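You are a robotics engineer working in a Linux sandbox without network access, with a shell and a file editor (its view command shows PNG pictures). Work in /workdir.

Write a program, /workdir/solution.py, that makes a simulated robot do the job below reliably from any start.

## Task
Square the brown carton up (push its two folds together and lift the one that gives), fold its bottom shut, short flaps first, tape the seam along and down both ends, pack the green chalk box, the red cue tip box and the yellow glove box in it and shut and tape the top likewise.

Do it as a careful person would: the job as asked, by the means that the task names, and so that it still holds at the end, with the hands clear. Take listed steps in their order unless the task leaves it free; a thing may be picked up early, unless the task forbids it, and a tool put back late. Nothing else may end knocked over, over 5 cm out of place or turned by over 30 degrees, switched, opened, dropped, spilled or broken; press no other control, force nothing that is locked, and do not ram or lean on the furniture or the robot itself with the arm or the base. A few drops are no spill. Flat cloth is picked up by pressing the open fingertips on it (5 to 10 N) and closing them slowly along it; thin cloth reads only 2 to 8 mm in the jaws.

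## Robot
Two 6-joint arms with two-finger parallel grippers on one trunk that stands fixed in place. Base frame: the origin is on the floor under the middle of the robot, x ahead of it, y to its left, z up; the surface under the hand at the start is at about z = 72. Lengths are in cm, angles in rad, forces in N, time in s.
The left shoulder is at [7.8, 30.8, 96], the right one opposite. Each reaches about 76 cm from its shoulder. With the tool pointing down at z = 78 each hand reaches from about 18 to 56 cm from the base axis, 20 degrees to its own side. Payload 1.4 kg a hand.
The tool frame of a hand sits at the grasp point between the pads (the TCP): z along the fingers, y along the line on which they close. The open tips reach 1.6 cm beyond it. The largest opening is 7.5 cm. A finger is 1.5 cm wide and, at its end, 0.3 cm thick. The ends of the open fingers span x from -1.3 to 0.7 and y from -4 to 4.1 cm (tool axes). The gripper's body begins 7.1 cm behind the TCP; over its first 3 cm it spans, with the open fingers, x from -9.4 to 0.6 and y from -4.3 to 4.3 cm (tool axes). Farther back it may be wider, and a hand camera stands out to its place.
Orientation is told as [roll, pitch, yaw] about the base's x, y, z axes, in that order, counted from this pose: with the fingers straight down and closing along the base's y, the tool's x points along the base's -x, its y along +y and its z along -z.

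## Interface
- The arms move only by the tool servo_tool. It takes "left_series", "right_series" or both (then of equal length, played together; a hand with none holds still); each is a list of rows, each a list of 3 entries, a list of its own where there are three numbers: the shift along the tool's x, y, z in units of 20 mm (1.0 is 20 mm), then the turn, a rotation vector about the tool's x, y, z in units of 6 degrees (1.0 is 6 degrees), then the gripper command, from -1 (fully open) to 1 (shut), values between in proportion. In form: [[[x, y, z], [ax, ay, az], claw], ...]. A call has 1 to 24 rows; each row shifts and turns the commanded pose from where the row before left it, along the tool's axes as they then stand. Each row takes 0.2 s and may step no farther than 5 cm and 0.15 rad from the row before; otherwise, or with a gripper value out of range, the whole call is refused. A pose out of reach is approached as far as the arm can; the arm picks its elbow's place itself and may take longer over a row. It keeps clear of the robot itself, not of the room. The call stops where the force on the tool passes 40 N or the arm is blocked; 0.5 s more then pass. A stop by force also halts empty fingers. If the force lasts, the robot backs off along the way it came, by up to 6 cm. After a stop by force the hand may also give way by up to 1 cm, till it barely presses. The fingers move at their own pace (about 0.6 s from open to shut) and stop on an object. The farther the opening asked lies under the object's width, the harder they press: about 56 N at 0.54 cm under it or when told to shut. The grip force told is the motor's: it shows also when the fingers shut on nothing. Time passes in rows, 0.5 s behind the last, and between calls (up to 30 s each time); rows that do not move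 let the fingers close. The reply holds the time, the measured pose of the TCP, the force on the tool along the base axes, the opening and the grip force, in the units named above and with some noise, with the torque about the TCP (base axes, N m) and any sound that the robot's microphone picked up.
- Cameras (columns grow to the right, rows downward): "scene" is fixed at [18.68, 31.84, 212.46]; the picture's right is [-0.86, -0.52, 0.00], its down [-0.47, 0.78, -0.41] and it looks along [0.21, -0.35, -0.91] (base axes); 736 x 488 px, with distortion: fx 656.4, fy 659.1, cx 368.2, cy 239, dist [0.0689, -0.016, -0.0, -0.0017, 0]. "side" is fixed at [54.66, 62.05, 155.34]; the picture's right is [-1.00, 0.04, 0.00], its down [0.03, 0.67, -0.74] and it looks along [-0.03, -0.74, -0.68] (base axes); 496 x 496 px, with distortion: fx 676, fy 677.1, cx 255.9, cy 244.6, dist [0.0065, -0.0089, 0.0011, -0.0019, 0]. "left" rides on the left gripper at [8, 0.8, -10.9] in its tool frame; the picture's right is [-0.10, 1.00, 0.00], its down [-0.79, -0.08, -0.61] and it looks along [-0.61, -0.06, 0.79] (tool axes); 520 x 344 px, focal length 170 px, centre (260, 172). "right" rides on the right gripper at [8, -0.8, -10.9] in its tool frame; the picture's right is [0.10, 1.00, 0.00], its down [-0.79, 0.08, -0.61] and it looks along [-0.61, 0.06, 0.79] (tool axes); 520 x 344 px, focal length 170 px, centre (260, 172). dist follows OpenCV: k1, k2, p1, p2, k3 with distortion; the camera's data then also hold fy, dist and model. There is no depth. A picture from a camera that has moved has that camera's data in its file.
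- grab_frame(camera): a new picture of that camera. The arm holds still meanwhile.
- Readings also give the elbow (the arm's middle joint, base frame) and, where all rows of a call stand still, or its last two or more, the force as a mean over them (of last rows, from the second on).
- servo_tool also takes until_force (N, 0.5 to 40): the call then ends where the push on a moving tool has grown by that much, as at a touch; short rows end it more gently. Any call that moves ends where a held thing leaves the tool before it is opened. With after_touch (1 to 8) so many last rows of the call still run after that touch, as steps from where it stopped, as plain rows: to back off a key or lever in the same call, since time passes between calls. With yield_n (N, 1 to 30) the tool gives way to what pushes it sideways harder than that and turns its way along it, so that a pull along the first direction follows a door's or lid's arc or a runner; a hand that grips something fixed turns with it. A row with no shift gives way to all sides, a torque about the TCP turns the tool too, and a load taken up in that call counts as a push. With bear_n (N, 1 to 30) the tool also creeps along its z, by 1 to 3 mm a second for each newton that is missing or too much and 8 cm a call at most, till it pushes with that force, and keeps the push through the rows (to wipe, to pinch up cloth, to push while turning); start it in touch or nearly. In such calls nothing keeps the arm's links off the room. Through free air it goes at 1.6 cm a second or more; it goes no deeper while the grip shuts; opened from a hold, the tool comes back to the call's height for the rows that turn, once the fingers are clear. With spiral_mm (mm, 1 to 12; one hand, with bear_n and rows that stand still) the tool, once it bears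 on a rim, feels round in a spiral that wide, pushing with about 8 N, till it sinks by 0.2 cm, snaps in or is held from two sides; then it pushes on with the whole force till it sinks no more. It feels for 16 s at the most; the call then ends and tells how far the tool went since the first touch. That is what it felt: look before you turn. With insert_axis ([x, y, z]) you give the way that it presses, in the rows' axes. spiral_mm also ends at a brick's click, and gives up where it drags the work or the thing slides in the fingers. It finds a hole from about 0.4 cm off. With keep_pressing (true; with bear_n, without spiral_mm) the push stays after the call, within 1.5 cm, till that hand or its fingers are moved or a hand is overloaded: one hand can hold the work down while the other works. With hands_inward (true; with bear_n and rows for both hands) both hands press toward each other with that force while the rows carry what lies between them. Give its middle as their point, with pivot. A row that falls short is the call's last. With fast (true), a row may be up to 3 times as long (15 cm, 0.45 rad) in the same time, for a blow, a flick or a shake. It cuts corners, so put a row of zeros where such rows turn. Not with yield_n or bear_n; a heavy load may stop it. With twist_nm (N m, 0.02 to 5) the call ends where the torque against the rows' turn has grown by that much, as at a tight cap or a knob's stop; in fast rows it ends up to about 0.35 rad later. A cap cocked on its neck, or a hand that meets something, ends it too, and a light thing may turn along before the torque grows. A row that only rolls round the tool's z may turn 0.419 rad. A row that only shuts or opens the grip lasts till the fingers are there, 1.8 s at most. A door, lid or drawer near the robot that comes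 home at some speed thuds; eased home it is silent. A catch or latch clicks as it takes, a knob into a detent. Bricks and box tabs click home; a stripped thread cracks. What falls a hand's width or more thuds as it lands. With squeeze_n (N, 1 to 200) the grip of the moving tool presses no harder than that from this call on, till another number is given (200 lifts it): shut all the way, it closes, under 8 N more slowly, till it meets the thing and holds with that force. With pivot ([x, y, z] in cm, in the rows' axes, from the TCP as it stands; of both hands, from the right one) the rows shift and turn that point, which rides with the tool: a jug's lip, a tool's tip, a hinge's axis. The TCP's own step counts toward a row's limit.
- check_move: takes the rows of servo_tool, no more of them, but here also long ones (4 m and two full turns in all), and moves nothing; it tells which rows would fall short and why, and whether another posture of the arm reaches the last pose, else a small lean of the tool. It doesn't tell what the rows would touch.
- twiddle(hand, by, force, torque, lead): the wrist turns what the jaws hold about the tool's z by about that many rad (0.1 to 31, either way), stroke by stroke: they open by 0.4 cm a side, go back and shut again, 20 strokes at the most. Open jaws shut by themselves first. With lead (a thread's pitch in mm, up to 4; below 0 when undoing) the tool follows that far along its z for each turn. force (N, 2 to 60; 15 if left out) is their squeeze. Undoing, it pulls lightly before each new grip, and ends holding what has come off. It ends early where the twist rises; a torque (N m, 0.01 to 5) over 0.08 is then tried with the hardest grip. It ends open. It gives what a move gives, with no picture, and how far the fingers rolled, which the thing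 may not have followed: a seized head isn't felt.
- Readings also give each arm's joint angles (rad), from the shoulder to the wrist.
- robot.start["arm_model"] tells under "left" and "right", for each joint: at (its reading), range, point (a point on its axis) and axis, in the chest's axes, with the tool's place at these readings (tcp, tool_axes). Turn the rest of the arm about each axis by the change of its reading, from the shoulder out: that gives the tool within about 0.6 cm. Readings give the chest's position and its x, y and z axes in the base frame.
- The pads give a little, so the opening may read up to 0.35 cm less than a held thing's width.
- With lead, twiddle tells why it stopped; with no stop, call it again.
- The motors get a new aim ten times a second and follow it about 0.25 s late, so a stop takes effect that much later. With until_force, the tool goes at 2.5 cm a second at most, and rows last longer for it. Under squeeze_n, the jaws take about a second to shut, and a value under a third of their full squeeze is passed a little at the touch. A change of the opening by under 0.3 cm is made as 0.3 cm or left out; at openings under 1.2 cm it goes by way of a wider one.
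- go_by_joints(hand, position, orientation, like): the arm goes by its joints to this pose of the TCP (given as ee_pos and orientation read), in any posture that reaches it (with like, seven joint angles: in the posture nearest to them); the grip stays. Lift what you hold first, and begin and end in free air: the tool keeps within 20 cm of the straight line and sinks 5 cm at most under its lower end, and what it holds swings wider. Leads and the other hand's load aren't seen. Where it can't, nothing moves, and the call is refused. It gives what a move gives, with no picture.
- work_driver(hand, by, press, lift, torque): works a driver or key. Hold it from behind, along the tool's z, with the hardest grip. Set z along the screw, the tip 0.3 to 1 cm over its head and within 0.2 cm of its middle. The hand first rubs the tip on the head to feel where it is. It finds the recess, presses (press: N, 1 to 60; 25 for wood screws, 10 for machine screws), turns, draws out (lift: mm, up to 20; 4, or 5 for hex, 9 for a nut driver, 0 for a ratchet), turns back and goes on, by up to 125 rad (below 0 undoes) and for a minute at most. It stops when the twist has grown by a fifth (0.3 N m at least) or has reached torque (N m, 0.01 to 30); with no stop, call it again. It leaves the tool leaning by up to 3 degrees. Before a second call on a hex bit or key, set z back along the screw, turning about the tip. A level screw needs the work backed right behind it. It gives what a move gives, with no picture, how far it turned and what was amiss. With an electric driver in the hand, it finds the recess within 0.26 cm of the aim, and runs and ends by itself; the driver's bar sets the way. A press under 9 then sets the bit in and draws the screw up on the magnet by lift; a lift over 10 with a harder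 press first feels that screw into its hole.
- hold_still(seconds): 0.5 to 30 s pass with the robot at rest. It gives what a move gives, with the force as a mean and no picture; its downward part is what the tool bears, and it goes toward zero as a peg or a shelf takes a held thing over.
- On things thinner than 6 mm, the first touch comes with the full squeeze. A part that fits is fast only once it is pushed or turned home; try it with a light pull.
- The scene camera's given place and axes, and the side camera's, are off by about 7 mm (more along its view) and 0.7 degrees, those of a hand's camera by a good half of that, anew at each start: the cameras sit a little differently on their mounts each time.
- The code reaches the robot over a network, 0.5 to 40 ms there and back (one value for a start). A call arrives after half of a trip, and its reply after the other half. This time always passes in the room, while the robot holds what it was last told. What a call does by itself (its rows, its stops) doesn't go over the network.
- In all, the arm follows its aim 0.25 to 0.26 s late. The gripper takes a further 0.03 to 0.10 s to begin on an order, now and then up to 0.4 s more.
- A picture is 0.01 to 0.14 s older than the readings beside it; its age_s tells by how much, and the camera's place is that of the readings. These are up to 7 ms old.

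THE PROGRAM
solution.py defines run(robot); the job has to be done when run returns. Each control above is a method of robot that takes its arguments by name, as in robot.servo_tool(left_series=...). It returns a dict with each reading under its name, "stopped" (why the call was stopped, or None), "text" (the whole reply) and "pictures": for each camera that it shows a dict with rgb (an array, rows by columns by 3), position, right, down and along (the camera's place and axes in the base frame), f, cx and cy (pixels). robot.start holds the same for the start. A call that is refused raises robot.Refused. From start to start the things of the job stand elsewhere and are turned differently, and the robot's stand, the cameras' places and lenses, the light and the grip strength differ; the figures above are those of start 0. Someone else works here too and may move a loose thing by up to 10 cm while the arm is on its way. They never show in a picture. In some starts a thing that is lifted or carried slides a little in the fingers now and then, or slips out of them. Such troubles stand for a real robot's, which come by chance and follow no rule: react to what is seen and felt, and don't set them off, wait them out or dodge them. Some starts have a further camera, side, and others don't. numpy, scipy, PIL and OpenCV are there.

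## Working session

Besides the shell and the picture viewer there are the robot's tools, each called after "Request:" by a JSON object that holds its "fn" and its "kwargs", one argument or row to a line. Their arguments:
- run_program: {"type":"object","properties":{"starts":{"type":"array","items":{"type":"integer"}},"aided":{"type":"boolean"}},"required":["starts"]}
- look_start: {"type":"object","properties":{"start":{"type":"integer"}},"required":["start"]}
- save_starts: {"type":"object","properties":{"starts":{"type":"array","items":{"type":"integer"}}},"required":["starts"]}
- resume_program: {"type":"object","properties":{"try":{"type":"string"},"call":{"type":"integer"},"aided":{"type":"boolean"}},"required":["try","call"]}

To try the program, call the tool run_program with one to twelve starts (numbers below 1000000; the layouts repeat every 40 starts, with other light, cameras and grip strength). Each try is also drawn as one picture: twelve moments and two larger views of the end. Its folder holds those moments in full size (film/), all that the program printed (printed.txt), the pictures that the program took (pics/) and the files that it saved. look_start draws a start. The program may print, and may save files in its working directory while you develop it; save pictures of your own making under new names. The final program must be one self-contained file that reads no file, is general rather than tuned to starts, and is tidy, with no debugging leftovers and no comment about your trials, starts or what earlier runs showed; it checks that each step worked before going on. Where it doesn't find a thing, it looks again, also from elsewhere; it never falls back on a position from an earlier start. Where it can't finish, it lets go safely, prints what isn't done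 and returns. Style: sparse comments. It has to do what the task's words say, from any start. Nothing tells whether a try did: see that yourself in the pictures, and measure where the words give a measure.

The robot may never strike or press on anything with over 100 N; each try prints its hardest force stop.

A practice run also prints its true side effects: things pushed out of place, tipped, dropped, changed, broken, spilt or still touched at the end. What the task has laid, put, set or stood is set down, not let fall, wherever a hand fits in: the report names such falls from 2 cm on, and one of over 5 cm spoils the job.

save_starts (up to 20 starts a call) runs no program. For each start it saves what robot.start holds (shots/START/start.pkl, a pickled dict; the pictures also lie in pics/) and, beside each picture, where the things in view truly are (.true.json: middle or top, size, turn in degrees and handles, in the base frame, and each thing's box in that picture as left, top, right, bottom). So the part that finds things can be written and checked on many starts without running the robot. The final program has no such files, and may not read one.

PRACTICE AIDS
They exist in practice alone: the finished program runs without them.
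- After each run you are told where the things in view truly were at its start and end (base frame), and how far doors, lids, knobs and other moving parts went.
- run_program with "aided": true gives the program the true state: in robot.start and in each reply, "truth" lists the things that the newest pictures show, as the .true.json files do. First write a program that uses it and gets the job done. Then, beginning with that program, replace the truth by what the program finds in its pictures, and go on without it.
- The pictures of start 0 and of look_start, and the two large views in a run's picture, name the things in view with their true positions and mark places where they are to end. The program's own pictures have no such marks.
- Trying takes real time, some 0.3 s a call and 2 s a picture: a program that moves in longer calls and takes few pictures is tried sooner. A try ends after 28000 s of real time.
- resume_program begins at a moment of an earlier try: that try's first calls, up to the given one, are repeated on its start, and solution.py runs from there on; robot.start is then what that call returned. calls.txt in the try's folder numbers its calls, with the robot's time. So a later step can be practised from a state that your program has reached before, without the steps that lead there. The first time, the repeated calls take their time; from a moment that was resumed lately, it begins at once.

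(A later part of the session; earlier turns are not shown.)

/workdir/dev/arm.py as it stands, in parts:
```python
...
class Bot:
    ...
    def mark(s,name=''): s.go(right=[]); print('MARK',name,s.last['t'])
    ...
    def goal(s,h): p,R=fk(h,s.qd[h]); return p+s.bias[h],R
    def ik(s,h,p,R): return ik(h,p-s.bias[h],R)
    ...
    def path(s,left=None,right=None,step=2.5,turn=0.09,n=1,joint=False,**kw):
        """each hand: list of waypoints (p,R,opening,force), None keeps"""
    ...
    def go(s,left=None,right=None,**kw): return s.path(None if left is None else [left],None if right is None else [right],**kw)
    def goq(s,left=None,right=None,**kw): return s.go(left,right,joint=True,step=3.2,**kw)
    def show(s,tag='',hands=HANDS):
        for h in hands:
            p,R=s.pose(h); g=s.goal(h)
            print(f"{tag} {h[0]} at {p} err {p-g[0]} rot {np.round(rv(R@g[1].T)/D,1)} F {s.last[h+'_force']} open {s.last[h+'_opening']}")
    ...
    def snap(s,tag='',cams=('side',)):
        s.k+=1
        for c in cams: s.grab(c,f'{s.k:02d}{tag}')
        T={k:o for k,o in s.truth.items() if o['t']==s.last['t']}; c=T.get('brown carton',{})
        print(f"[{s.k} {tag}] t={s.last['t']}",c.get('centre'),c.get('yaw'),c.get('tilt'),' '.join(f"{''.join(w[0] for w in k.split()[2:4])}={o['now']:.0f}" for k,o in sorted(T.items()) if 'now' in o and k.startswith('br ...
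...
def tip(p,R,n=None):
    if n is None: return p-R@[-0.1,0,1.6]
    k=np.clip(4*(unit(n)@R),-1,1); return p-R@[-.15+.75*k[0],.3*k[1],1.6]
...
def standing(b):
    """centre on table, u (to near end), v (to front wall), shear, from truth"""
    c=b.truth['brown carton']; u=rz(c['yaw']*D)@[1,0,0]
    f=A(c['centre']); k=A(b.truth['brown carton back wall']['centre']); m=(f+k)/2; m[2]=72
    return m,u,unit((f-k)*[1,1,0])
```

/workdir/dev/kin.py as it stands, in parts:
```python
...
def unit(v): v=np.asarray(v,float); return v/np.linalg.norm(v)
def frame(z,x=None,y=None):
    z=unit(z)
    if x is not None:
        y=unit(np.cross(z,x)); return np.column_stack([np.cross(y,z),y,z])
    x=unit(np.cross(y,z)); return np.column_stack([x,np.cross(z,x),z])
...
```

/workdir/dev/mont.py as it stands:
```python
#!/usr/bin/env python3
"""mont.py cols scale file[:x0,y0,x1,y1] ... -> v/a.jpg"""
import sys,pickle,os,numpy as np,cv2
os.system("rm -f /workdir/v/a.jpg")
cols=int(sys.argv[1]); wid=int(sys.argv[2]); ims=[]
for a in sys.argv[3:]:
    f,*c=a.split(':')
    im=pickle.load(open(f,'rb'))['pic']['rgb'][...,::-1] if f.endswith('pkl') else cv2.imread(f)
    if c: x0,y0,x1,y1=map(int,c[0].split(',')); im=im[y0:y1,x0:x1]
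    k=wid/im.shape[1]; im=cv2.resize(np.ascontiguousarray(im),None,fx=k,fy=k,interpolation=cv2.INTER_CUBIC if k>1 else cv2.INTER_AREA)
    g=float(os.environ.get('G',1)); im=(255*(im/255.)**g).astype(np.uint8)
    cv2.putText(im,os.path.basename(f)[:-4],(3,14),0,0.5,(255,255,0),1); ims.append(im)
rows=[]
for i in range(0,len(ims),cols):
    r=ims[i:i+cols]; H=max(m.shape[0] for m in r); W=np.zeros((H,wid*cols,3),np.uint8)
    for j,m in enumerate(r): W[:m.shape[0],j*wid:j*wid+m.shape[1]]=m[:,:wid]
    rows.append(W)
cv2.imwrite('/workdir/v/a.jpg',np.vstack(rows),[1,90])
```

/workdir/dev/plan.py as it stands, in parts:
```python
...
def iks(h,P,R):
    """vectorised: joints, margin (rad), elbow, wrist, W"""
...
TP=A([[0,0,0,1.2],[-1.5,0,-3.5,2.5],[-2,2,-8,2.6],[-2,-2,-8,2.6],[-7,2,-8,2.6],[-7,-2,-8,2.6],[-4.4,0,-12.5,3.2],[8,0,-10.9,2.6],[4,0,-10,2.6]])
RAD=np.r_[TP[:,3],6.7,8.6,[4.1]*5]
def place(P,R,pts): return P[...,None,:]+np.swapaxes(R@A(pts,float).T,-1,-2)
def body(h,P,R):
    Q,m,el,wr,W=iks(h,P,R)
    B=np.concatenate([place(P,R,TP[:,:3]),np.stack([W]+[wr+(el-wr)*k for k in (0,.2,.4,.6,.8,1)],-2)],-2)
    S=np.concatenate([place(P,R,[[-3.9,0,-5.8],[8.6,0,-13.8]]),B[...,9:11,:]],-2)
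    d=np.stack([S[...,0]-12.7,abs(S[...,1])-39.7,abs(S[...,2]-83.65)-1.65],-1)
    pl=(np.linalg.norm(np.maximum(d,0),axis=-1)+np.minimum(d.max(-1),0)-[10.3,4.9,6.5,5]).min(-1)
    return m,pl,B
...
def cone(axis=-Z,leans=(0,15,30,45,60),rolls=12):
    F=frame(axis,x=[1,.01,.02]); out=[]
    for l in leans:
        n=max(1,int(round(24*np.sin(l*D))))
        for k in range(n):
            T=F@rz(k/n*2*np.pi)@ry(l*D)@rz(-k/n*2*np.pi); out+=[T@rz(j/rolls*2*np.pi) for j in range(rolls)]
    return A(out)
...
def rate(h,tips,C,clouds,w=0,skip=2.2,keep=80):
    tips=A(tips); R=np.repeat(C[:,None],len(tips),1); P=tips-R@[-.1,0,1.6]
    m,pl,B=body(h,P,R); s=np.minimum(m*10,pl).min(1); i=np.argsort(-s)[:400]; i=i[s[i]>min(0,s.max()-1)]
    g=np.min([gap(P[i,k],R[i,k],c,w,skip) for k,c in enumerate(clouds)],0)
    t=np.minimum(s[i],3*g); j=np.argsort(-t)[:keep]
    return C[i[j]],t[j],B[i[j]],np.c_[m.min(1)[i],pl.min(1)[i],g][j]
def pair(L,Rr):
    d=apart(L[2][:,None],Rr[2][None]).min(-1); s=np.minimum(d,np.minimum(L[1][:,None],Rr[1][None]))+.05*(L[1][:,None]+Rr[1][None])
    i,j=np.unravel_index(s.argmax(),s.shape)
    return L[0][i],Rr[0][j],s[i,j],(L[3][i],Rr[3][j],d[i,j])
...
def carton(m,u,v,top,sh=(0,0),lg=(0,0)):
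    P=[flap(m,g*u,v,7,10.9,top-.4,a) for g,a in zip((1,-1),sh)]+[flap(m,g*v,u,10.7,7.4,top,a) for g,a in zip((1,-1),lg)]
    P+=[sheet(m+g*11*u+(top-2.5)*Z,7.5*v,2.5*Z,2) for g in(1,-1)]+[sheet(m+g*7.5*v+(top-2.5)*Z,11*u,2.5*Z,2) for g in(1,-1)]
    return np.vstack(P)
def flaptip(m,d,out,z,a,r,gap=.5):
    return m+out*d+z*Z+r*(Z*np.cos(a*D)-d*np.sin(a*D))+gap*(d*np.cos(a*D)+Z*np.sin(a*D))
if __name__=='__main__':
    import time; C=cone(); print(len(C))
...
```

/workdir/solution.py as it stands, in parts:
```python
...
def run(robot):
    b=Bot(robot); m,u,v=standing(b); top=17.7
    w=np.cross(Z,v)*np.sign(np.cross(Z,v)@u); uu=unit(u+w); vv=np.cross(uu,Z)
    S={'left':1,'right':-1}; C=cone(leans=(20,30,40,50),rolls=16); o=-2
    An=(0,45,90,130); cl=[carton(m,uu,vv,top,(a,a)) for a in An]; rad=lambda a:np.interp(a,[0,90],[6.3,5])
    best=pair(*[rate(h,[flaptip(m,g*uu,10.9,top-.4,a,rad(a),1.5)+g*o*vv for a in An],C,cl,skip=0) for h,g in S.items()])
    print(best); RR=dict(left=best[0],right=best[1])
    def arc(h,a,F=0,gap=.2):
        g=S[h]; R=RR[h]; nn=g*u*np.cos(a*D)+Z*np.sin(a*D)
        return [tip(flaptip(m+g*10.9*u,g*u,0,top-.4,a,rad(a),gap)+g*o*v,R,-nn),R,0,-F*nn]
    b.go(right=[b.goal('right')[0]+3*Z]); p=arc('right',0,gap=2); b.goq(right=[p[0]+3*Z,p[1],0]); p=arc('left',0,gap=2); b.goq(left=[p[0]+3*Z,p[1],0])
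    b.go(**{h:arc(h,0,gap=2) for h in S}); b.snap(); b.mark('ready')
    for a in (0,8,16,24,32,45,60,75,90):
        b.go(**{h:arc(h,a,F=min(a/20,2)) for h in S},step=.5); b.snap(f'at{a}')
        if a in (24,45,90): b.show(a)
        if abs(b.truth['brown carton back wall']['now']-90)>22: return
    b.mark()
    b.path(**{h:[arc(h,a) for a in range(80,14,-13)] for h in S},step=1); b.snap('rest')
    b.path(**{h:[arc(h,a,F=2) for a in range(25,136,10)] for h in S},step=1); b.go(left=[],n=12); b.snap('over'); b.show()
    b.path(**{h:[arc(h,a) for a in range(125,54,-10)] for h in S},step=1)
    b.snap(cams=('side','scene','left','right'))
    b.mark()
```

Request:
{"fn": "resume_program", "kwargs": {
  "try": "035_start2",
  "call": 74,
  "aided": true
}}

```text
start 2: the program ran to its end; ended at 143 s after 36 calls; force stops 0; side effects: none; picture: runs/038_start2/film.png
truly, at the start (base frame, cm): brown carton middle [49.1, -1.1, 72.2], turned -135.0 degrees; green chalk box middle [50.1, 25.5, 73.4], turned 30.0 degrees; brown carton inside top [46.0, 2.1, 79.8], turned -135.0 degrees; red cue tip box middle [65.9, 17.1, 73.5], turned -142.0 degrees; yellow glove box middle [70.9, 5.9, 73.7], turned -83.0 degrees; brown carton back bottom flap middle [32.3, -5.4, 73.1], turned to 0.0 degrees (shut 90.0, open 0.0); brown carton left bottom flap middle [45.6, 7.4, 72.8], turned to 0.0 degrees (shut 90.0, open 0.0); brown carton right bottom flap middle [30.1, -8.1, 72.4], turned to -0.0 degrees (shut 90.0, open 0.0); brown carton front bottom flap middle [42.9, 5.2, 72.2], turned to 0.0 degrees (shut 90.0, open 0.0); brown carton back wall middle [38.5, -11.7, 73.1], turned to 178.0 degrees (shut 90.0, open 0.0); red tape gun middle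 [19.7, -24.6, 74.9], turned -45.0 degrees; brown carton left wall middle [51.6, 1.4, 72.8], turned to 2.0 degrees (shut 90.0, open 0.0); brown carton back top flap middle [44.8, -17.9, 73.1], turned to 0.0 degrees (shut 90.0, open 0.0); brown carton front top flap middle [55.4, -7.3, 72.2], turned to 0.0 degrees (shut 90.0, open 0.0); brown carton left top flap middle [57.6, -4.6, 72.8], turned to 0.0 degrees (shut 90.0, open 0.0)
truly, at the end (base frame, cm): brown carton middle [52.1, -11.4, 84.6], turned 120.0 degrees; green chalk box middle [50.1, 25.5, 73.4], turned 30.0 degrees; brown carton inside top [45.5, -15.2, 89.1], turned 120.0 degrees; red cue tip box middle [65.9, 17.1, 73.5], turned -142.0 degrees; yellow glove box middle [70.9, 5.9, 73.7], turned -83.0 degrees; brown carton right bottom flap middle [39.4, -4.1, 93.1], turned to 1.4 degrees (shut 90.0, open 0.0); brown carton front bottom flap middle [52.1, -11.4, 93.5], turned to 0.2 degrees (shut 90.0, open 0.0); brown carton back bottom flap middle [37.6, -16.2, 93.5], turned to 0.0 degrees (shut 90.0, open 0.0); brown carton right wall middle [39.3, -4.1, 84.6], turned to 78.0 degrees (shut 90.0, open 0.0); brown carton left bottom flap middle [50.3, -23.4, 93.1], turned to 1.4 degrees (shut 90.0, open 0.0); brown carton back wall middle [37.6, -16.2, 84.6], turned to 102.0 degrees (shut 90.0, open 0.0); brown carton left wall middle [50.4, -23.5, 84.6], turned to 78.0 degrees (shut 90.0, open 0.0); brown carton right top flap middle [39.3, -4.0, 76.2], turned to -0.0 degrees (shut 90.0, open 0.0); brown carton front top flap middle [52.1, -11.4, 75.8], turned to 1.1 degrees (shut 90.0, open 0.0); brown carton back top flap middle [37.6, -16.2, 75.8], turned to 0.0 degrees (shut 90.0, open 0.0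); brown carton left top flap middle [50.4, -23.5, 76.2], turned to 0.0 degrees (shut 90.0, open 0.0)
truly, parts that move: brown carton back bottom flap turns from 90 (shut) to 0 (open) degrees: 0 at the start, 0 to 0 on the way, 0 at the end; brown carton left bottom flap turns from 90 (shut) to 0 (open) degrees: 0 at the start, -0.9 to 8.3 on the way, 1.4 at the end; brown carton right bottom flap turns from 90 (shut) to 0 (open) degrees: -0 at the start, -0.1 to 1.5 on the way, 1.4 at the end; brown carton front bottom flap turns from 90 (shut) to 0 (open) degrees: 0 at the start, 0 to 0.2 on the way, 0.2 at the end; brown carton back wall turns from 90 (shut) to 0 (open) degrees: 178 at the start, 99.5 to 178 on the way, 102 at the end; brown carton left wall turns from 90 (shut) to 0 (open) degrees: 2 at the start, 2 to 80.5 on the way, 78 at the end; brown carton back top flap turns from 90 (shut) to 0 (open) degrees: 0 at the start, -0.3 to 0.3 on the way, 0 at the end; brown carton front top flap turns from 90 (shut) to 0 (open) degrees: 0 at the start, 0 to 6.5 on the way, 1.1 at the end
.45,  0.76, -0.47],
       [-0.21, -0.61, -0.77]]), array([[ 0.07, -0.99,  0.13],
       [-0.65,  0.05,  0.76],
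       [-0.75, -0.13, -0.64]]), np.float64(2.562665414810181), (array([ 0.9 , 10.4 ,  0.91]), array([ 0.47, 22.44,  0.77]), np.float64(11.950914905543062)))
[25 ] t=119.0 [51.5, -9.4, 84.6] 115.0 90 bb=0 bt=-0 bw=103 fb=0 ft=6 lb=8 lt=0 lw=77 rb=-0 rt=-0 rw=77
MARK ready 119.8
[26 at0] t=121.2 [51.5, -9.4, 84.6] 115.0 90 bb=0 bt=0 bw=103 fb=0 ft=1 lb=2 lt=0 lw=77 rb=-0 rt=-0 rw=77
[27 at8] t=122.2 [51.6, -9.6, 84.7] 115.0 90 bb=0 bt=0 bw=103 fb=0 ft=1 lb=-1 lt=0 lw=77 rb=-0 rt=-0 rw=77
[28 at16] t=123.3 [51.7, -9.6, 84.6] 115.0 90 bb=0 bt=0 bw=103 fb=0 ft=1 lb=-1 lt=0 lw=77 rb=-0 rt=-0 rw=77
[29 at24] t=124.2 [51.7, -9.7, 84.6] 115.0 90 bb=0 bt=0 bw=102 fb=0 ft=1 lb=-1 lt=0 lw=78 rb=0 rt=-0 rw=78
24 l at [33.65 -1.22 95.53] err [-0.24  0.16 -0.33] rot [0.4 0.3 0. ] F [-4.2, 4.4, -1.5] open 0.0
24 r at [ 46.74 -17.49  94.58] err [-0.55  0.44 -0.66] rot [0.6 2.  0.5] F [8.5, -1.4, 0.0] open 0.0
[30 at32] t=125.2 [51.8, -9.9, 84.6] 116.0 90 bb=0 bt=0 bw=101 fb=0 ft=1 lb=-1 lt=0 lw=79 rb=1 rt=-0 rw=79
[31 at45] t=126.4 [51.9, -10.2, 84.6] 117.0 90 bb=0 bt=0 bw=100 fb=0 ft=1 lb=-1 lt=0 lw=80 rb=1 rt=-0 rw=80
45 l at [34.56 -2.44 94.05] err [-0.37  0.36 -0.57] rot [0.9 0.7 0. ] F [-4.2, 6.5, -1.4] open 0.0
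45 r at [ 45.63 -15.51  93.69] err [-0.78  0.34 -0.95] rot [0.2 3.1 0.5] F [7.5, -1.4, 1.6] open 0.0
[32 at60] t=127.6 [52.0, -10.6, 84.6] 118.0 90 bb=0 bt=0 bw=100 fb=0 ft=1 lb=-1 lt=0 lw=80 rb=2 rt=-0 rw=80
[33 at75] t=128.8 [52.1, -10.8, 84.6] 118.0 90 bb=0 bt=0 bw=100 fb=0 ft=1 lb=-1 lt=0 lw=80 rb=2 rt=-0 rw=80
[34 at90] t=129.9 [52.3, -10.9, 84.6] 118.0 90 bb=0 bt=0 bw=100 fb=0 ft=1 lb=3 lt=0 lw=80 rb=2 rt=-0 rw=80
90 l at [35.37 -3.55 91.01] err [-0.48  0.45 -0.01] rot [ 1.1  0.6 -0.1] F [-0.9, 2.3, 7.6] open 0.0
90 r at [ 45.53 -14.77  90.61] err [-0.14 -0.2  -0.39] rot [-1.2  1.  -0.5] F [2.6, -1.9, 4.2] open 0.0
MARK  130.7
[35 rest] t=133.7 [52.3, -11.0, 84.6] 118.0 90 bb=0 bt=0 bw=100 fb=0 ft=1 lb=1 lt=0 lw=80 rb=2 rt=-0 rw=80
[36 over] t=140.2 [52.3, -11.0, 84.6] 118.0 90 bb=0 bt=0 bw=100 fb=0 ft=1 lb=7 lt=0 lw=80 rb=2 rt=-0 rw=80
 l at [34.09 -1.76 86.14] err [-1.02  1.14 -1.26] rot [2.8 2.4 0.5] F [0.2, -0.9, 3.0] open 0.0
 r at [ 47.04 -16.71  88.18] err [ 1.16 -1.01  0.84] rot [-1.7 -2.5 -1.6] F [0.2, -0.1, 7.6] open 0.0
[37 ] t=142.6 [52.1, -11.4, 84.6] 120.0 90 bb=0 bt=0 bw=102 fb=0 ft=1 lb=1 lt=0 lw=78 rb=1 rt=-0 rw=78
MARK  143.4
```

```bash
cd /workdir && python3 - <<'EOF'
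s=open('dev/plan.py').read()
i=s.index("if __name__")
s=s[:i]+'''from scipy.spatial import cKDTree
def spin(k,a):
    c,s=np.cos(a),np.sin(a); M=np.zeros(a.shape+(3,3)); i,j=(k+1)%3,(k+2)%3
    M[...,k,k]=1; M[...,i,i]=M[...,j,j]=c; M[...,j,i]=s; M[...,i,j]=-s; return M
def fks(h,Q):
    g=SG[h]; q=np.moveaxis(Q,-1,0); B=spin(2,g*q[0]); f=q[1]+q[2]-np.pi/2
    el=A([6,-30*g,96.])+B@[2,0,0]+B@spin(1,q[1])@[0,0,26.4]; wr=el+B@spin(1,f)@[24.5,0,6]
    M=B@spin(1,f+q[3]); W=wr+M@[7.4,0,0]; R=M@spin(2,-g*(q[4]-np.pi/2))@spin(0,g*q[5])@AHEAD
    return W+R@[4.4,0,16.63],R,el,wr,W
def room(h,Q,tree,other,extra=np.zeros((0,4))):
    P,R,el,wr,W=fks(h,Q)
    B=np.concatenate([place(P,R,TP[:,:3]),np.stack([W]+[wr+(el-wr)*k for k in (0,.2,.4,.6,.8,1)],-2)],-2)
    S=np.concatenate([place(P,R,[[-3.9,0,-5.8],[8.6,0,-13.8]]),B[...,9:11,:],place(P,R,extra[:,:3])],-2)
    d=np.stack([S[...,0]-12.7,abs(S[...,1])-39.7,abs(S[...,2]-83.65)-1.65],-1)
    pl=(np.linalg.norm(np.maximum(d,0),axis=-1)+np.minimum(d.max(-1),0)-np.r_[10.3,4.9,6.5,5,extra[:,3]]).min(-1)
    E=np.concatenate([B,S[...,4:,:]],-2); r=np.r_[TP[:,3],4.5,4.5,[4]*5,extra[:,3]]
    ob=(np.minimum(tree.query(E,distance_upper_bound=12)[0],E[...,2]-72)-r).min(-1)
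    oa=(np.linalg.norm(E[...,:,None,:]-other,axis=-1)-np.r_[RAD,extra[:,3]][:,None]-RAD).min((-1,-2))
    return np.minimum(np.minimum(pl,oa),ob)
def travel(b,h,p,R,cloud,opening=None,extra=np.zeros((0,4)),want=3.):
    o='left' if h=='right' else 'right'; other=body(o,*b.goal(o))[2]; tree=cKDTree(cloud); rng=np.random.default_rng(0)
    q0=b.qd[h]; q1,mg=b.ik(h,p,R); assert mg>0,(h,p,q1)
    u=np.linspace(0,1,10)[:,None]; W=A([1.5,1.5,1.2,.8,.8,.4])
    def edge(a,c):
        Q=a[...,None,:]*(1-u)+c[...,None,:]*u
        cap=np.minimum(want,np.minimum(c0+4*np.linalg.norm((Q-q0)*W,axis=-1),c1+4*np.linalg.norm((Q-q1)*W,axis=-1)))
        return np.linalg.norm((a-c)*W,axis=-1)+3*np.maximum(cap-room(h,Q,tree,other,extra),0).max(-1)
    c0,c1=[room(h,q,tree,other,extra)-.3 for q in (q0,q1)]; n=120
    def near(q):
        P,Rq=fk(h,q); d=rng.normal(size=(n,3))*5+[0,0,4]-Rq[:,2]*rng.uniform(0,8,(n,1))
        V=iks(h,P+d,np.repeat(Rq[None],n,0))[0]; V+=(q1+q0-2*q)*rng.uniform(0,.5,(n,1))*(rng.random((n,1))<.4); V[0]=q
        return np.clip(V,LO+.05,HI-.05)
    Va,Vb=near(q0),near(q1); ea,eb=edge(q0,Va),edge(Vb,q1)
    i=np.r_[0,np.argsort(ea+.7*np.linalg.norm((Va-q1)*W,axis=-1)-.35*np.minimum(room(h,Va,tree,other,extra),7))[:15]]
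    j=np.r_[0,np.argsort(eb+.7*np.linalg.norm((Vb-q0)*W,axis=-1)-.35*np.minimum(room(h,Vb,tree,other,extra),7))[:15]]
    u=np.linspace(0,1,24)[:,None]; T=ea[i][:,None]+eb[j]+edge(Va[i][:,None],Vb[j][None]); k,l=np.unravel_index(T.argmin(),T.shape)
    way=[q0,Va[i[k]],Vb[j[l]],q1]; Q=np.vstack([a*(1-u)+c*u for a,c in zip(way,way[1:])])
    print('travel',h,'room %.1f (ends %.1f %.1f)'%(room(h,Q,tree,other,extra).min(),c0,c1))
    return b.path(**{h:[[fk(h,q)[0]+b.bias[h],fk(h,q)[1],opening,0*Z] for q in way[1:]]},joint=True,step=3.2)
'''
open('dev/plan.py','w').write(s)
s=open('solution.py').read()
s=s.replace("""    b.go(right=[b.goal('right')[0]+3*Z]); p=arc('right',0,gap=2); b.goq(right=[p[0]+3*Z,p[1],0]); p=arc('left',0,gap=2); b.goq(left=[p[0]+3*Z,p[1],0])
""","""    for h in ('right','left'): p=arc(h,0,gap=5); travel(b,h,p[0],p[1],carton(m,u,v,top),0)
""").replace("print(best); ","")
s=s.replace("b.snap(); b.mark('ready')","b.snap(); b.mark('ready')\n    if np.linalg.norm(standing(b)[0]-m)>.5: return")
open('solution.py','w').write(s)
EOF
```

```text
(no output)
```

Request:
{"fn": "resume_program", "kwargs": {
  "try": "035_start2",
  "call": 74,
  "aided": true
}}

```text
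start 2: the program ran to its end; ended at 122 s after 6 calls; force stops 0; side effects: parcel right bottom is still touched; picture: runs/039_start2/film.png
truly, at the start (base frame, cm): brown carton middle [49.1, -1.1, 72.2], turned -135.0 degrees; green chalk box middle [50.1, 25.5, 73.4], turned 30.0 degrees; brown carton inside top [46.0, 2.1, 79.8], turned -135.0 degrees; red cue tip box middle [65.9, 17.1, 73.5], turned -142.0 degrees; yellow glove box middle [70.9, 5.9, 73.7], turned -83.0 degrees; brown carton back bottom flap middle [32.3, -5.4, 73.1], turned to 0.0 degrees (shut 90.0, open 0.0); brown carton left bottom flap middle [45.6, 7.4, 72.8], turned to 0.0 degrees (shut 90.0, open 0.0); brown carton right bottom flap middle [30.1, -8.1, 72.4], turned to -0.0 degrees (shut 90.0, open 0.0); brown carton front bottom flap middle [42.9, 5.2, 72.2], turned to 0.0 degrees (shut 90.0, open 0.0); brown carton back wall middle [38.5, -11.7, 73.1], turned to 178.0 degrees (shut 90.0, open 0.0); red tape gun middle [19.7, -24.6, 74.9], turned -45.0 degrees; brown carton left wall middle [51.6, 1.4, 72.8], turned to 2.0 degrees (shut 90.0, open 0.0); brown carton back top flap middle [44.8, -17.9, 73.1], turned to 0.0 degrees (shut 90.0, open 0.0); brown carton front top flap middle [55.4, -7.3, 72.2], turned to 0.0 degrees (shut 90.0, open 0.0); brown carton left top flap middle [57.6, -4.6, 72.8], turned to 0.0 degrees (shut 90.0, open 0.0)
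truly, at the end (base frame, cm): brown carton middle [60.0, -6.9, 84.6], turned -169.0 degrees; green chalk box middle [50.1, 25.5, 73.4], turned 30.0 degrees; brown carton inside top [61.4, -14.4, 89.1], turned -169.0 degrees; red cue tip box middle [65.9, 17.1, 73.5], turned -142.0 degrees; yellow glove box middle [70.9, 5.9, 73.7], turned -83.0 degrees; brown carton right bottom flap middle [48.8, -16.6, 93.1], turned to 4.7 degrees (shut 90.0, open 0.0); brown carton back bottom flap middle [58.9, -22.2, 93.5], turned to 0.0 degrees (shut 90.0, open 0.0); brown carton right wall middle [48.5, -16.6, 84.6], turned to 74.9 degrees (shut 90.0, open 0.0); brown carton back wall middle [58.9, -22.2, 84.6], turned to 105.1 degrees (shut 90.0, open 0.0); brown carton front bottom flap middle [60.0, -6.9, 93.5], turned to 0.2 degrees (shut 90.0, open 0.0); brown carton right top flap middle [48.5, -16.6, 76.2], turned to -0.0 degrees (shut 90.0, open 0.0); brown carton left bottom flap middle [70.4, -12.5, 93.1], turned to -0.0 degrees (shut 90.0, open 0.0); brown carton back top flap middle [59.0, -22.2, 75.8], turned to -0.1 degrees (shut 90.0, open 0.0); brown carton left wall middle [70.4, -12.5, 84.6], turned to 74.9 degrees (shut 90.0, open 0.0); brown carton front top flap middle [60.0, -7.1, 75.8], turned to 3.4 degrees (shut 90.0, open 0.0); carton leaflet middle [72.6, -32.2, 85.3], turned -127.0 degrees
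truly, parts that move: brown carton back bottom flap turns from 90 (shut) to 0 (open) degrees: 0 at the start, 0 to 0 on the way, 0 at the end; brown carton left bottom flap turns from 90 (shut) to 0 (open) degrees: 0 at the start, 0 to 0 on the way, -0 at the end; brown carton right bottom flap turns from 90 (shut) to 0 (open) degrees: -0 at the start, -5.9 to 6.1 on the way, 4.7 at the end; brown carton front bottom flap turns from 90 (shut) to 0 (open) degrees: 0 at the start, 0 to 0.2 on the way, 0.2 at the end; brown carton back wall turns from 90 (shut) to 0 (open) degrees: 178 at the start, 90.7 to 178 on the way, 105.1 at the end; brown carton left wall turns from 90 (shut) to 0 (open) degrees: 2 at the start, 2 to 89.3 on the way, 74.9 at the end; brown carton back top flap turns from 90 (shut) to 0 (open) degrees: 0 at the start, -0.1 to 1 on the way, -0.1 at the end; brown carton front top flap turns from 90 (shut) to 0 (open) degrees: 0 at the start, 0 to 3.4 on the way, 3.4 at the end
state /workdir/state/109.0_34.47_31.62_-0.78.pkl 0.020000000000003126
travel right room 1.0 (ends 0.7 5.2)
travel left room 4.9 (ends 20.4 4.6)
[25 ] t=120.8 [60.0, -6.9, 84.6] -169.0 90 bb=0 bt=-0 bw=105 fb=0 ft=3 lb=-0 lw=75 rb=5 rt=-0 rw=75
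MARK ready 121.5
```

```bash
cd /workdir && ls runs/039_start2/film | head -30; cat runs/039_start2/calls.txt | tail -7; python3 dev/mont.py 4 400 $(ls runs/039_start2/film/* | head -12)
```

```text
00_108s.png
01_108s.png
02_115s.png
03_115s.png
04_115s.png
05_115s.png
06_122s.png
07_122s.png
08_122s.png
09_122s.png
10_122s.png
11_122s.png
74 109.0 s servo_tool
75 115.0 s servo_tool
76 116.3 s servo_tool
77 119.6 s servo_tool
78 120.8 s servo_tool
79 120.8 s grab_frame
80 121.5 s servo_tool
```

View /workdir/v/a.jpg

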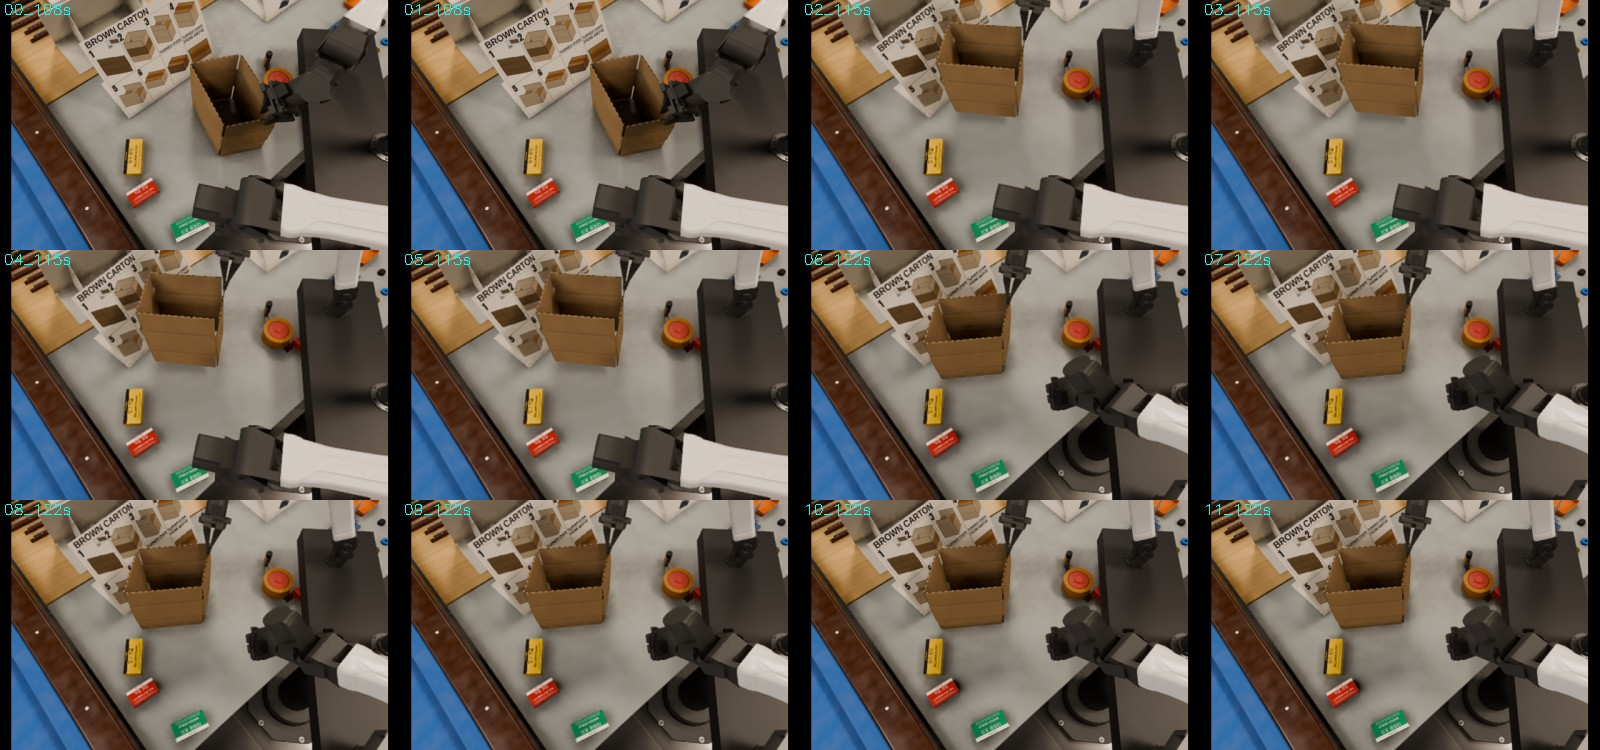

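```bash
cd /workdir && sed -i "s/    for h in ('right','left'): p=arc/    b.go(right=[b.goal('right')[0]+4*Z])\n    for h in ('right','left'): p=arc/" solution.py && grep -n travel solution.py
```

```text
15:    for h in ('right','left'): p=arc(h,0,gap=5); travel(b,h,p[0],p[1],carton(m,u,v,top),0)
```

Request:
{"fn": "resume_program", "kwargs": {
  "try": "035_start2",
  "call": 74,
  "aided": true
}}

```text
start 2: the program ran to its end; ended at 129 s after 19 calls; force stops 0; side effects: parcel left bottom is still touched; parcel right bottom is still touched; parcel back bottom is still touched; picture: runs/040_start2/film.png
truly, at the start (base frame, cm): brown carton middle [49.1, -1.1, 72.2], turned -135.0 degrees; green chalk box middle [50.1, 25.5, 73.4], turned 30.0 degrees; brown carton inside top [46.0, 2.1, 79.8], turned -135.0 degrees; red cue tip box middle [65.9, 17.1, 73.5], turned -142.0 degrees; yellow glove box middle [70.9, 5.9, 73.7], turned -83.0 degrees; brown carton back bottom flap middle [32.3, -5.4, 73.1], turned to 0.0 degrees (shut 90.0, open 0.0); brown carton left bottom flap middle [45.6, 7.4, 72.8], turned to 0.0 degrees (shut 90.0, open 0.0); brown carton right bottom flap middle [30.1, -8.1, 72.4], turned to -0.0 degrees (shut 90.0, open 0.0); brown carton front bottom flap middle [42.9, 5.2, 72.2], turned to 0.0 degrees (shut 90.0, open 0.0); brown carton back wall middle [38.5, -11.7, 73.1], turned to 178.0 degrees (shut 90.0, open 0.0); red tape gun middle [19.7, -24.6, 74.9], turned -45.0 degrees; brown carton left wall middle [51.6, 1.4, 72.8], turned to 2.0 degrees (shut 90.0, open 0.0); brown carton back top flap middle [44.8, -17.9, 73.1], turned to 0.0 degrees (shut 90.0, open 0.0); brown carton front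 top flap middle [55.4, -7.3, 72.2], turned to 0.0 degrees (shut 90.0, open 0.0); brown carton left top flap middle [57.6, -4.6, 72.8], turned to 0.0 degrees (shut 90.0, open 0.0)
truly, at the end (base frame, cm): brown carton middle [50.2, -5.0, 84.6], turned 157.0 degrees; green chalk box middle [50.1, 25.5, 73.4], turned 30.0 degrees; brown carton inside top [47.2, -12.1, 89.1], turned 157.0 degrees; red cue tip box middle [65.9, 17.1, 73.5], turned -142.0 degrees; yellow glove box middle [70.9, 5.9, 73.7], turned -83.0 degrees; brown carton right bottom flap middle [33.1, -3.8, 93.1], turned to 3.5 degrees (shut 90.0, open 0.0); brown carton left bottom flap middle [53.3, -12.2, 93.1], turned to 4.3 degrees (shut 90.0, open 0.0); brown carton right wall middle [33.0, -3.6, 84.6], turned to 44.8 degrees (shut 90.0, open 0.0); brown carton back bottom flap middle [36.1, -11.1, 93.5], turned to -1.6 degrees (shut 90.0, open 0.0); brown carton left wall middle [53.4, -12.4, 84.6], turned to 44.8 degrees (shut 90.0, open 0.0); brown carton front bottom flap middle [50.2, -4.9, 93.5], turned to -1.5 degrees (shut 90.0, open 0.0); brown carton back wall middle [36.2, -11.0, 84.6], turned to 135.2 degrees (shut 90.0, open 0.0); brown carton right top flap middle [33.0, -3.6, 76.2], turned to -0.0 degrees (shut 90.0, open 0.0); brown carton left top flap middle [53.4, -12.4, 76.2], turned to 0.0 degrees (shut 90.0, open 0.0); brown carton back top flap middle [36.2, -11.0, 75.8], turned to 0.2 degrees (shut 90.0, open 0.0); brown carton front top flap middle [50.2, -5.0, 75.8], turned to 0.6 degrees (shut 90.0, open 0.0)
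truly, parts that move: brown carton back bottom flap turns from 90 (shut) to 0 (open) degrees: 0 at the start, -1.6 to 0 on the way, -1.6 at the end; brown carton left bottom flap turns from 90 (shut) to 0 (open) degrees: 0 at the start, 0 to 10.2 on the way, 4.3 at the end; brown carton right bottom flap turns from 90 (shut) to 0 (open) degrees: -0 at the start, -0.1 to 9 on the way, 3.5 at the end; brown carton front bottom flap turns from 90 (shut) to 0 (open) degrees: 0 at the start, -1.5 to 0.2 on the way, -1.5 at the end; brown carton back wall turns from 90 (shut) to 0 (open) degrees: 178 at the start, 102.4 to 178 on the way, 135.2 at the end; brown carton left wall turns from 90 (shut) to 0 (open) degrees: 2 at the start, 2 to 77.6 on the way, 44.8 at the end; brown carton back top flap turns from 90 (shut) to 0 (open) degrees: 0 at the start, 0 to 0.2 on the way, 0.2 at the end; brown carton front top flap turns from 90 (shut) to 0 (open) degrees: 0 at the start, 0 to 1.6 on the way, 0.6 at the end
state /workdir/state/109.0_34.47_31.62_-0.78.pkl 0.020000000000003126
travel right room 3.8 (ends 4.7 5.2)
travel left room 4.9 (ends 20.4 4.6)
[25 ] t=121.7 [48.2, -6.9, 84.6] 120.0 90 bb=0 bt=-0 bw=103 fb=0 ft=2 lb=0 lt=0 lw=77 rb=-0 rt=-0 rw=77
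MARK ready 122.4
[26 at0] t=123.8 [48.2, -6.9, 84.6] 120.0 90 bb=0 bt=-0 bw=103 fb=0 ft=2 lb=0 lt=0 lw=77 rb=0 rt=-0 rw=77
[27 at8] t=124.8 [49.0, -5.0, 84.6] 129.0 90 bb=0 bt=0 bw=102 fb=0 ft=1 lb=1 lt=0 lw=78 rb=2 rt=-0 rw=78
[28 at16] t=125.8 [49.3, -4.6, 84.6] 132.0 90 bb=0 bt=0 bw=102 fb=0 ft=1 lb=5 lt=0 lw=78 rb=7 rt=-0 rw=78
[29 at24] t=126.8 [49.2, -4.7, 84.6] 135.0 90 bb=0 bt=0 bw=105 fb=0 ft=1 lb=9 lt=0 lw=75 rb=9 rt=-0 rw=75
24 l at [33.21 -0.59 94.87] err [-0.68  0.79 -0.99] rot [ 1.8  1.6 -0.3] F [-6.5, 8.2, -0.8] open 0.0
24 r at [ 48.17 -18.69  94.99] err [ 0.88 -0.76 -0.24] rot [-0.8 -1.4 -0.6] F [8.6, -5.0, 1.1] open 0.0
[30 at32] t=127.8 [49.0, -5.1, 84.6] 140.0 90 bb=-1 bt=0 bw=112 fb=-1 ft=1 lb=10 lt=0 lw=68 rb=9 rt=-0 rw=68
[31 at45] t=128.9 [50.2, -5.0, 84.6] 157.0 90 bb=-2 bt=0 bw=135 fb=-2 ft=1 lb=4 lt=0 lw=45 rb=4 rt=-0 rw=45
45 l at [33.77 -1.86 93.31] err [-1.16  0.94 -1.31] rot [ 2.4  2.3 -0.6] F [-4.6, 5.4, -1.1] open 0.0
45 r at [ 47.27 -16.33  94.2 ] err [ 0.86 -0.48 -0.45] rot [-1.5 -1.4 -0.4] F [10.4, -2.7, 0.6] open 0.0
```

```bash
cd /workdir && grep -n "94\.\|95\." runs/035_start2/calls.txt; cat > solution.py <<'EOF'
import sys,os,time
sys.path.insert(0,'/workdir/dev')
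from plan import *
def run(robot):
    b=Bot(robot)
    c=A([49.8,-1.0,72.]); e=rz(-135*D)@[1,0,0]; t=np.cross(Z,e)
    M=c+7.7*Z; R=frame(t-Z,x=t+Z); P=c+10.8*e-9.6*t+7*Z
    def hand(m,a,yaw=0,up=0): Q=rz(yaw*D)@rm(-e*a*D); return [m*[1,1,0]+Z*(72+12.55*np.sin(a*D)+7.7*np.cos(a*D)+up)+Q@(P-M),Q@R]
    for A_ in ((10,20,30),(40,50,60),(70,80,90)):
        b.path(right=[hand(M,a) for a in A_],step=1.2,turn=.06); b.snap()
    M1=A([39,-10,0])
    b.path(right=[hand(M,90,0,1.5),hand((M+M1)/2,90,-60,1.5),hand(M1,90,-120,1.5)],step=1.5); b.snap()
    b.go(right=hand(M1,90,-120,-.2),step=.5); b.show('down',['right'])
    b.go(right=[None,None,3],n=4,squeeze_n=200); p,R=b.goal('right'); b.path(right=[[p-7*R[:,2]],[p-7*R[:,2]+4*Z]]); b.snap(); b.mark('stood')
    m,u,v=standing(b); top=17.7
    w=np.cross(Z,v)*np.sign(np.cross(Z,v)@u); uu=unit(u+w); vv=np.cross(uu,Z)
    S={'left':1,'right':-1}; C=cone(leans=(20,30,40,50),rolls=16); o=0
    An=(0,45,90,130); cl=[carton(m,uu,vv,top,(a,a)) for a in An]; rad=lambda a:np.interp(a,[0,90],[6.3,5])
    best=pair(*[rate(h,[flaptip(m,g*uu,10.9,top-.4,a,rad(a),1.5)+g*o*vv for a in An],C,cl,skip=0) for h,g in S.items()])
    RR=dict(left=best[0],right=best[1])
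    def arc(h,a,F=0,gap=.2):
        g=S[h]; R=RR[h]; nn=g*u*np.cos(a*D)+Z*np.sin(a*D)
        return [tip(flaptip(m+g*10.9*u,g*u,0,top-.4,a,rad(a),gap)+g*o*v,R,-nn),R,0,-F*nn]
    for h in ('right','left'): p=arc(h,0,gap=5); travel(b,h,p[0],p[1],carton(m,u,v,top),0)
    b.go(**{h:arc(h,0,gap=2) for h in S}); b.snap(); b.mark('ready')
    for a in (0,8,16,24,32,45,60,75,90):
        b.go(**{h:arc(h,a,F=min(a/20,2)) for h in S},step=.5); b.snap(f'at{a}')
        if a in (24,45,90): b.show(a)
        if abs(b.truth['brown carton back wall']['now']-90)>22: return
    b.mark()
    b.path(**{h:[arc(h,a) for a in range(80,14,-13)] for h in S},step=1); b.snap('rest')
    b.path(**{h:[arc(h,a,F=2) for a in range(25,136,10)] for h in S},step=1); b.go(left=[],n=12); b.snap('over'); b.show()
    b.path(**{h:[arc(h,a) for a in range(125,54,-10)] for h in S},step=1)
    b.snap(cams=('side','scene','left','right'))
    b.mark()
EOF
```

```text
63:63 94.1 s servo_tool
64:64 94.1 s grab_frame
65:65 94.8 s servo_tool
```

Request:
{"fn": "resume_program", "kwargs": {
  "try": "035_start2",
  "call": 65,
  "aided": true
}}

```text
start 2: the program crashed; ended at 102 s after 7 calls; force stops 0; side effects: parcel right bottom is still touched; picture: runs/041_start2/film.png
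truly, at the start (base frame, cm): brown carton middle [49.1, -1.1, 72.2], turned -135.0 degrees; green chalk box middle [50.1, 25.5, 73.4], turned 30.0 degrees; brown carton inside top [46.0, 2.1, 79.8], turned -135.0 degrees; red cue tip box middle [65.9, 17.1, 73.5], turned -142.0 degrees; yellow glove box middle [70.9, 5.9, 73.7], turned -83.0 degrees; brown carton back bottom flap middle [32.3, -5.4, 73.1], turned to 0.0 degrees (shut 90.0, open 0.0); brown carton left bottom flap middle [45.6, 7.4, 72.8], turned to 0.0 degrees (shut 90.0, open 0.0); brown carton right bottom flap middle [30.1, -8.1, 72.4], turned to -0.0 degrees (shut 90.0, open 0.0); brown carton front bottom flap middle [42.9, 5.2, 72.2], turned to 0.0 degrees (shut 90.0, open 0.0); brown carton back wall middle [38.5, -11.7, 73.1], turned to 178.0 degrees (shut 90.0, open 0.0); red tape gun middle [19.7, -24.6, 74.9], turned -45.0 degrees; brown carton left wall middle [51.6, 1.4, 72.8], turned to 2.0 degrees (shut 90.0, open 0.0); brown carton back top flap middle [44.8, -17.9, 73.1], turned to 0.0 degrees (shut 90.0, open 0.0); brown carton front top flap middle [55.4, -7.3, 72.2], turned to 0.0 degrees (shut 90.0, open 0.0); brown carton left top flap middle [57.6, -4.6, 72.8], turned to 0.0 degrees (shut 90.0, open 0.0)
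truly, at the end (base frame, cm): brown carton middle [53.7, 5.4, 84.5], turned -144.0 degrees; green chalk box middle [50.1, 25.5, 73.4], turned 30.0 degrees; brown carton inside top [57.9, -0.5, 89.7], turned -144.0 degrees; red cue tip box middle [65.9, 17.1, 73.5], turned -142.0 degrees; yellow glove box middle [72.7, 7.2, 73.7], turned -67.0 degrees; brown carton right bottom flap middle [48.4, -6.9, 93.6], turned to -12.5 degrees (shut 90.0, open 0.0); brown carton right wall middle [49.6, -7.0, 85.3], turned to 94.4 degrees (shut 90.0, open 0.0); brown carton front bottom flap middle [53.2, 6.1, 93.4], turned to 0.1 degrees (shut 90.0, open 0.0); brown carton back bottom flap middle [63.1, -5.6, 94.8], turned to 0.0 degrees (shut 90.0, open 0.0); brown carton right top flap middle [50.0, -7.7, 76.8], turned to -0.0 degrees (shut 90.0, open 0.0); brown carton back wall middle [63.6, -6.3, 86.0], turned to 85.6 degrees (shut 90.0, open 0.0); brown carton front top flap middle [54.4, 4.4, 75.7], turned to 5.4 degrees (shut 90.0, open 0.0); brown carton left bottom flap middle [67.2, 6.7, 93.7], turned to 0.0 degrees (shut 90.0, open 0.0); brown carton back top flap middle [64.1, -7.0, 77.2], turned to 0.0 degrees (shut 90.0, open 0.0); brown carton left wall middle [67.7, 6.1, 85.3], turned to 94.4 degrees (shut 90.0, open 0.0); brown carton left top flap middle [68.2, 5.4, 76.8], turned to 0.1 degrees (shut 90.0, open 0.0)
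truly, parts that move: brown carton back bottom flap turns from 90 (shut) to 0 (open) degrees: 0 at the start, 0 to 0 on the way, 0 at the end; brown carton left bottom flap turns from 90 (shut) to 0 (open) degrees: 0 at the start, 0 to 0 on the way, 0 at the end; brown carton right bottom flap turns from 90 (shut) to 0 (open) degrees: -0 at the start, -12.5 to 0.4 on the way, -12.5 at the end; brown carton front bottom flap turns from 90 (shut) to 0 (open) degrees: 0 at the start, 0 to 0.1 on the way, 0.1 at the end; brown carton back wall turns from 90 (shut) to 0 (open) degrees: 178 at the start, 45 to 178 on the way, 85.6 at the end; brown carton left wall turns from 90 (shut) to 0 (open) degrees: 2 at the start, 2 to 135 on the way, 94.4 at the end; brown carton back top flap turns from 90 (shut) to 0 (open) degrees: 0 at the start, 0 to 0 on the way, 0 at the end; brown carton front top flap turns from 90 (shut) to 0 (open) degrees: 0 at the start, 0 to 5.5 on the way, 5.4 at the end
state /workdir/state/94.8_34.39_35.22_-2.05.pkl 0.009999999999999787
[23 ] t=97.4 [47.9, 0.8, 78.0] -137.0 28 bb=0 bt=0 bw=88 fb=0 ft=1 lb=0 lt=0 lw=92 rb=-1 rt=-0 rw=92
[24 ] t=99.8 [46.3, 2.5, 82.7] -138.0 58 bb=0 bt=0 bw=87 fb=0 ft=2 lb=0 lt=0 lw=93 rb=-1 rt=-0 rw=93
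UNREACHABLE right [40.5  -6.97 95.03] [ 0.45  0.73  0.97  1.66  1.   -1.97] -0.12633538712915104
UNREACHABLE right [41.67 -8.14 94.15] [ 0.36  0.89  0.8   1.85  0.87 -2.14] -0.31057075602752127
[25 ] t=102.1 [53.7, 5.4, 84.5] -144.0 84 bb=0 bt=0 bw=86 fb=0 ft=5 lb=0 lt=0 lw=94 rb=-12 rt=-0 rw=94
UNREACHABLE right [41.67 -8.14 95.65] [ 0.36  0.9   0.71  1.92  0.87 -2.14] -0.3863748274270935
Traceback (most recent call last):
  File "solution.py", line 12, in run
    b.path(right=[hand(M,90,0,1.5),hand((M+M1)/2,90,-60,1.5),hand(M1,90,-120,1.5)],step=1.5); b.snap()
    ~~~~~~^^^^^^^^^^^^^^^^^^^^^^^^^^^^^^^^^^^^^^^^^^^^^^^^^^^^^^^^^^^^^^^^^^^^^^^^^^^^^^^^^^
  File "/workdir/dev/arm.py", line 78, in path
    return s.play(out,**kw)
           ~~~~~~^^^^^^^^^^
  File "/workdir/dev/arm.py", line 46, in play
    r=s.r.servo_tool(**{h+'_series':v for h,v in rows.items()},**kw); s.last.update(r); s.note(r)
Refused: row 3 steps farther than a row can; nothing moved
```

```bash
cd /workdir && python3 - <<'EOF'
s=open('solution.py').read()
a=s.index("    for A_ in"); z=s.index("    b.go(right=hand(M1,90,-120,-.2)")
s=s[:a]+"""    M1=A([39,-10,0]); mix=lambda k: M+(M1-M)*k
    b.path(right=[hand(mix(a/120),a,-max(a-40,0)*1.1,max(a-78,0)/8) for a in range(10,91,10)],step=1.2,turn=.06); b.snap()
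    b.path(right=[hand(M1,90,-88,1.5),hand(M1,90,-120,1.5)],step=1.5); b.snap()
"""+s[z:]
open('solution.py','w').write(s)
EOF
```

```text
(no output)
```

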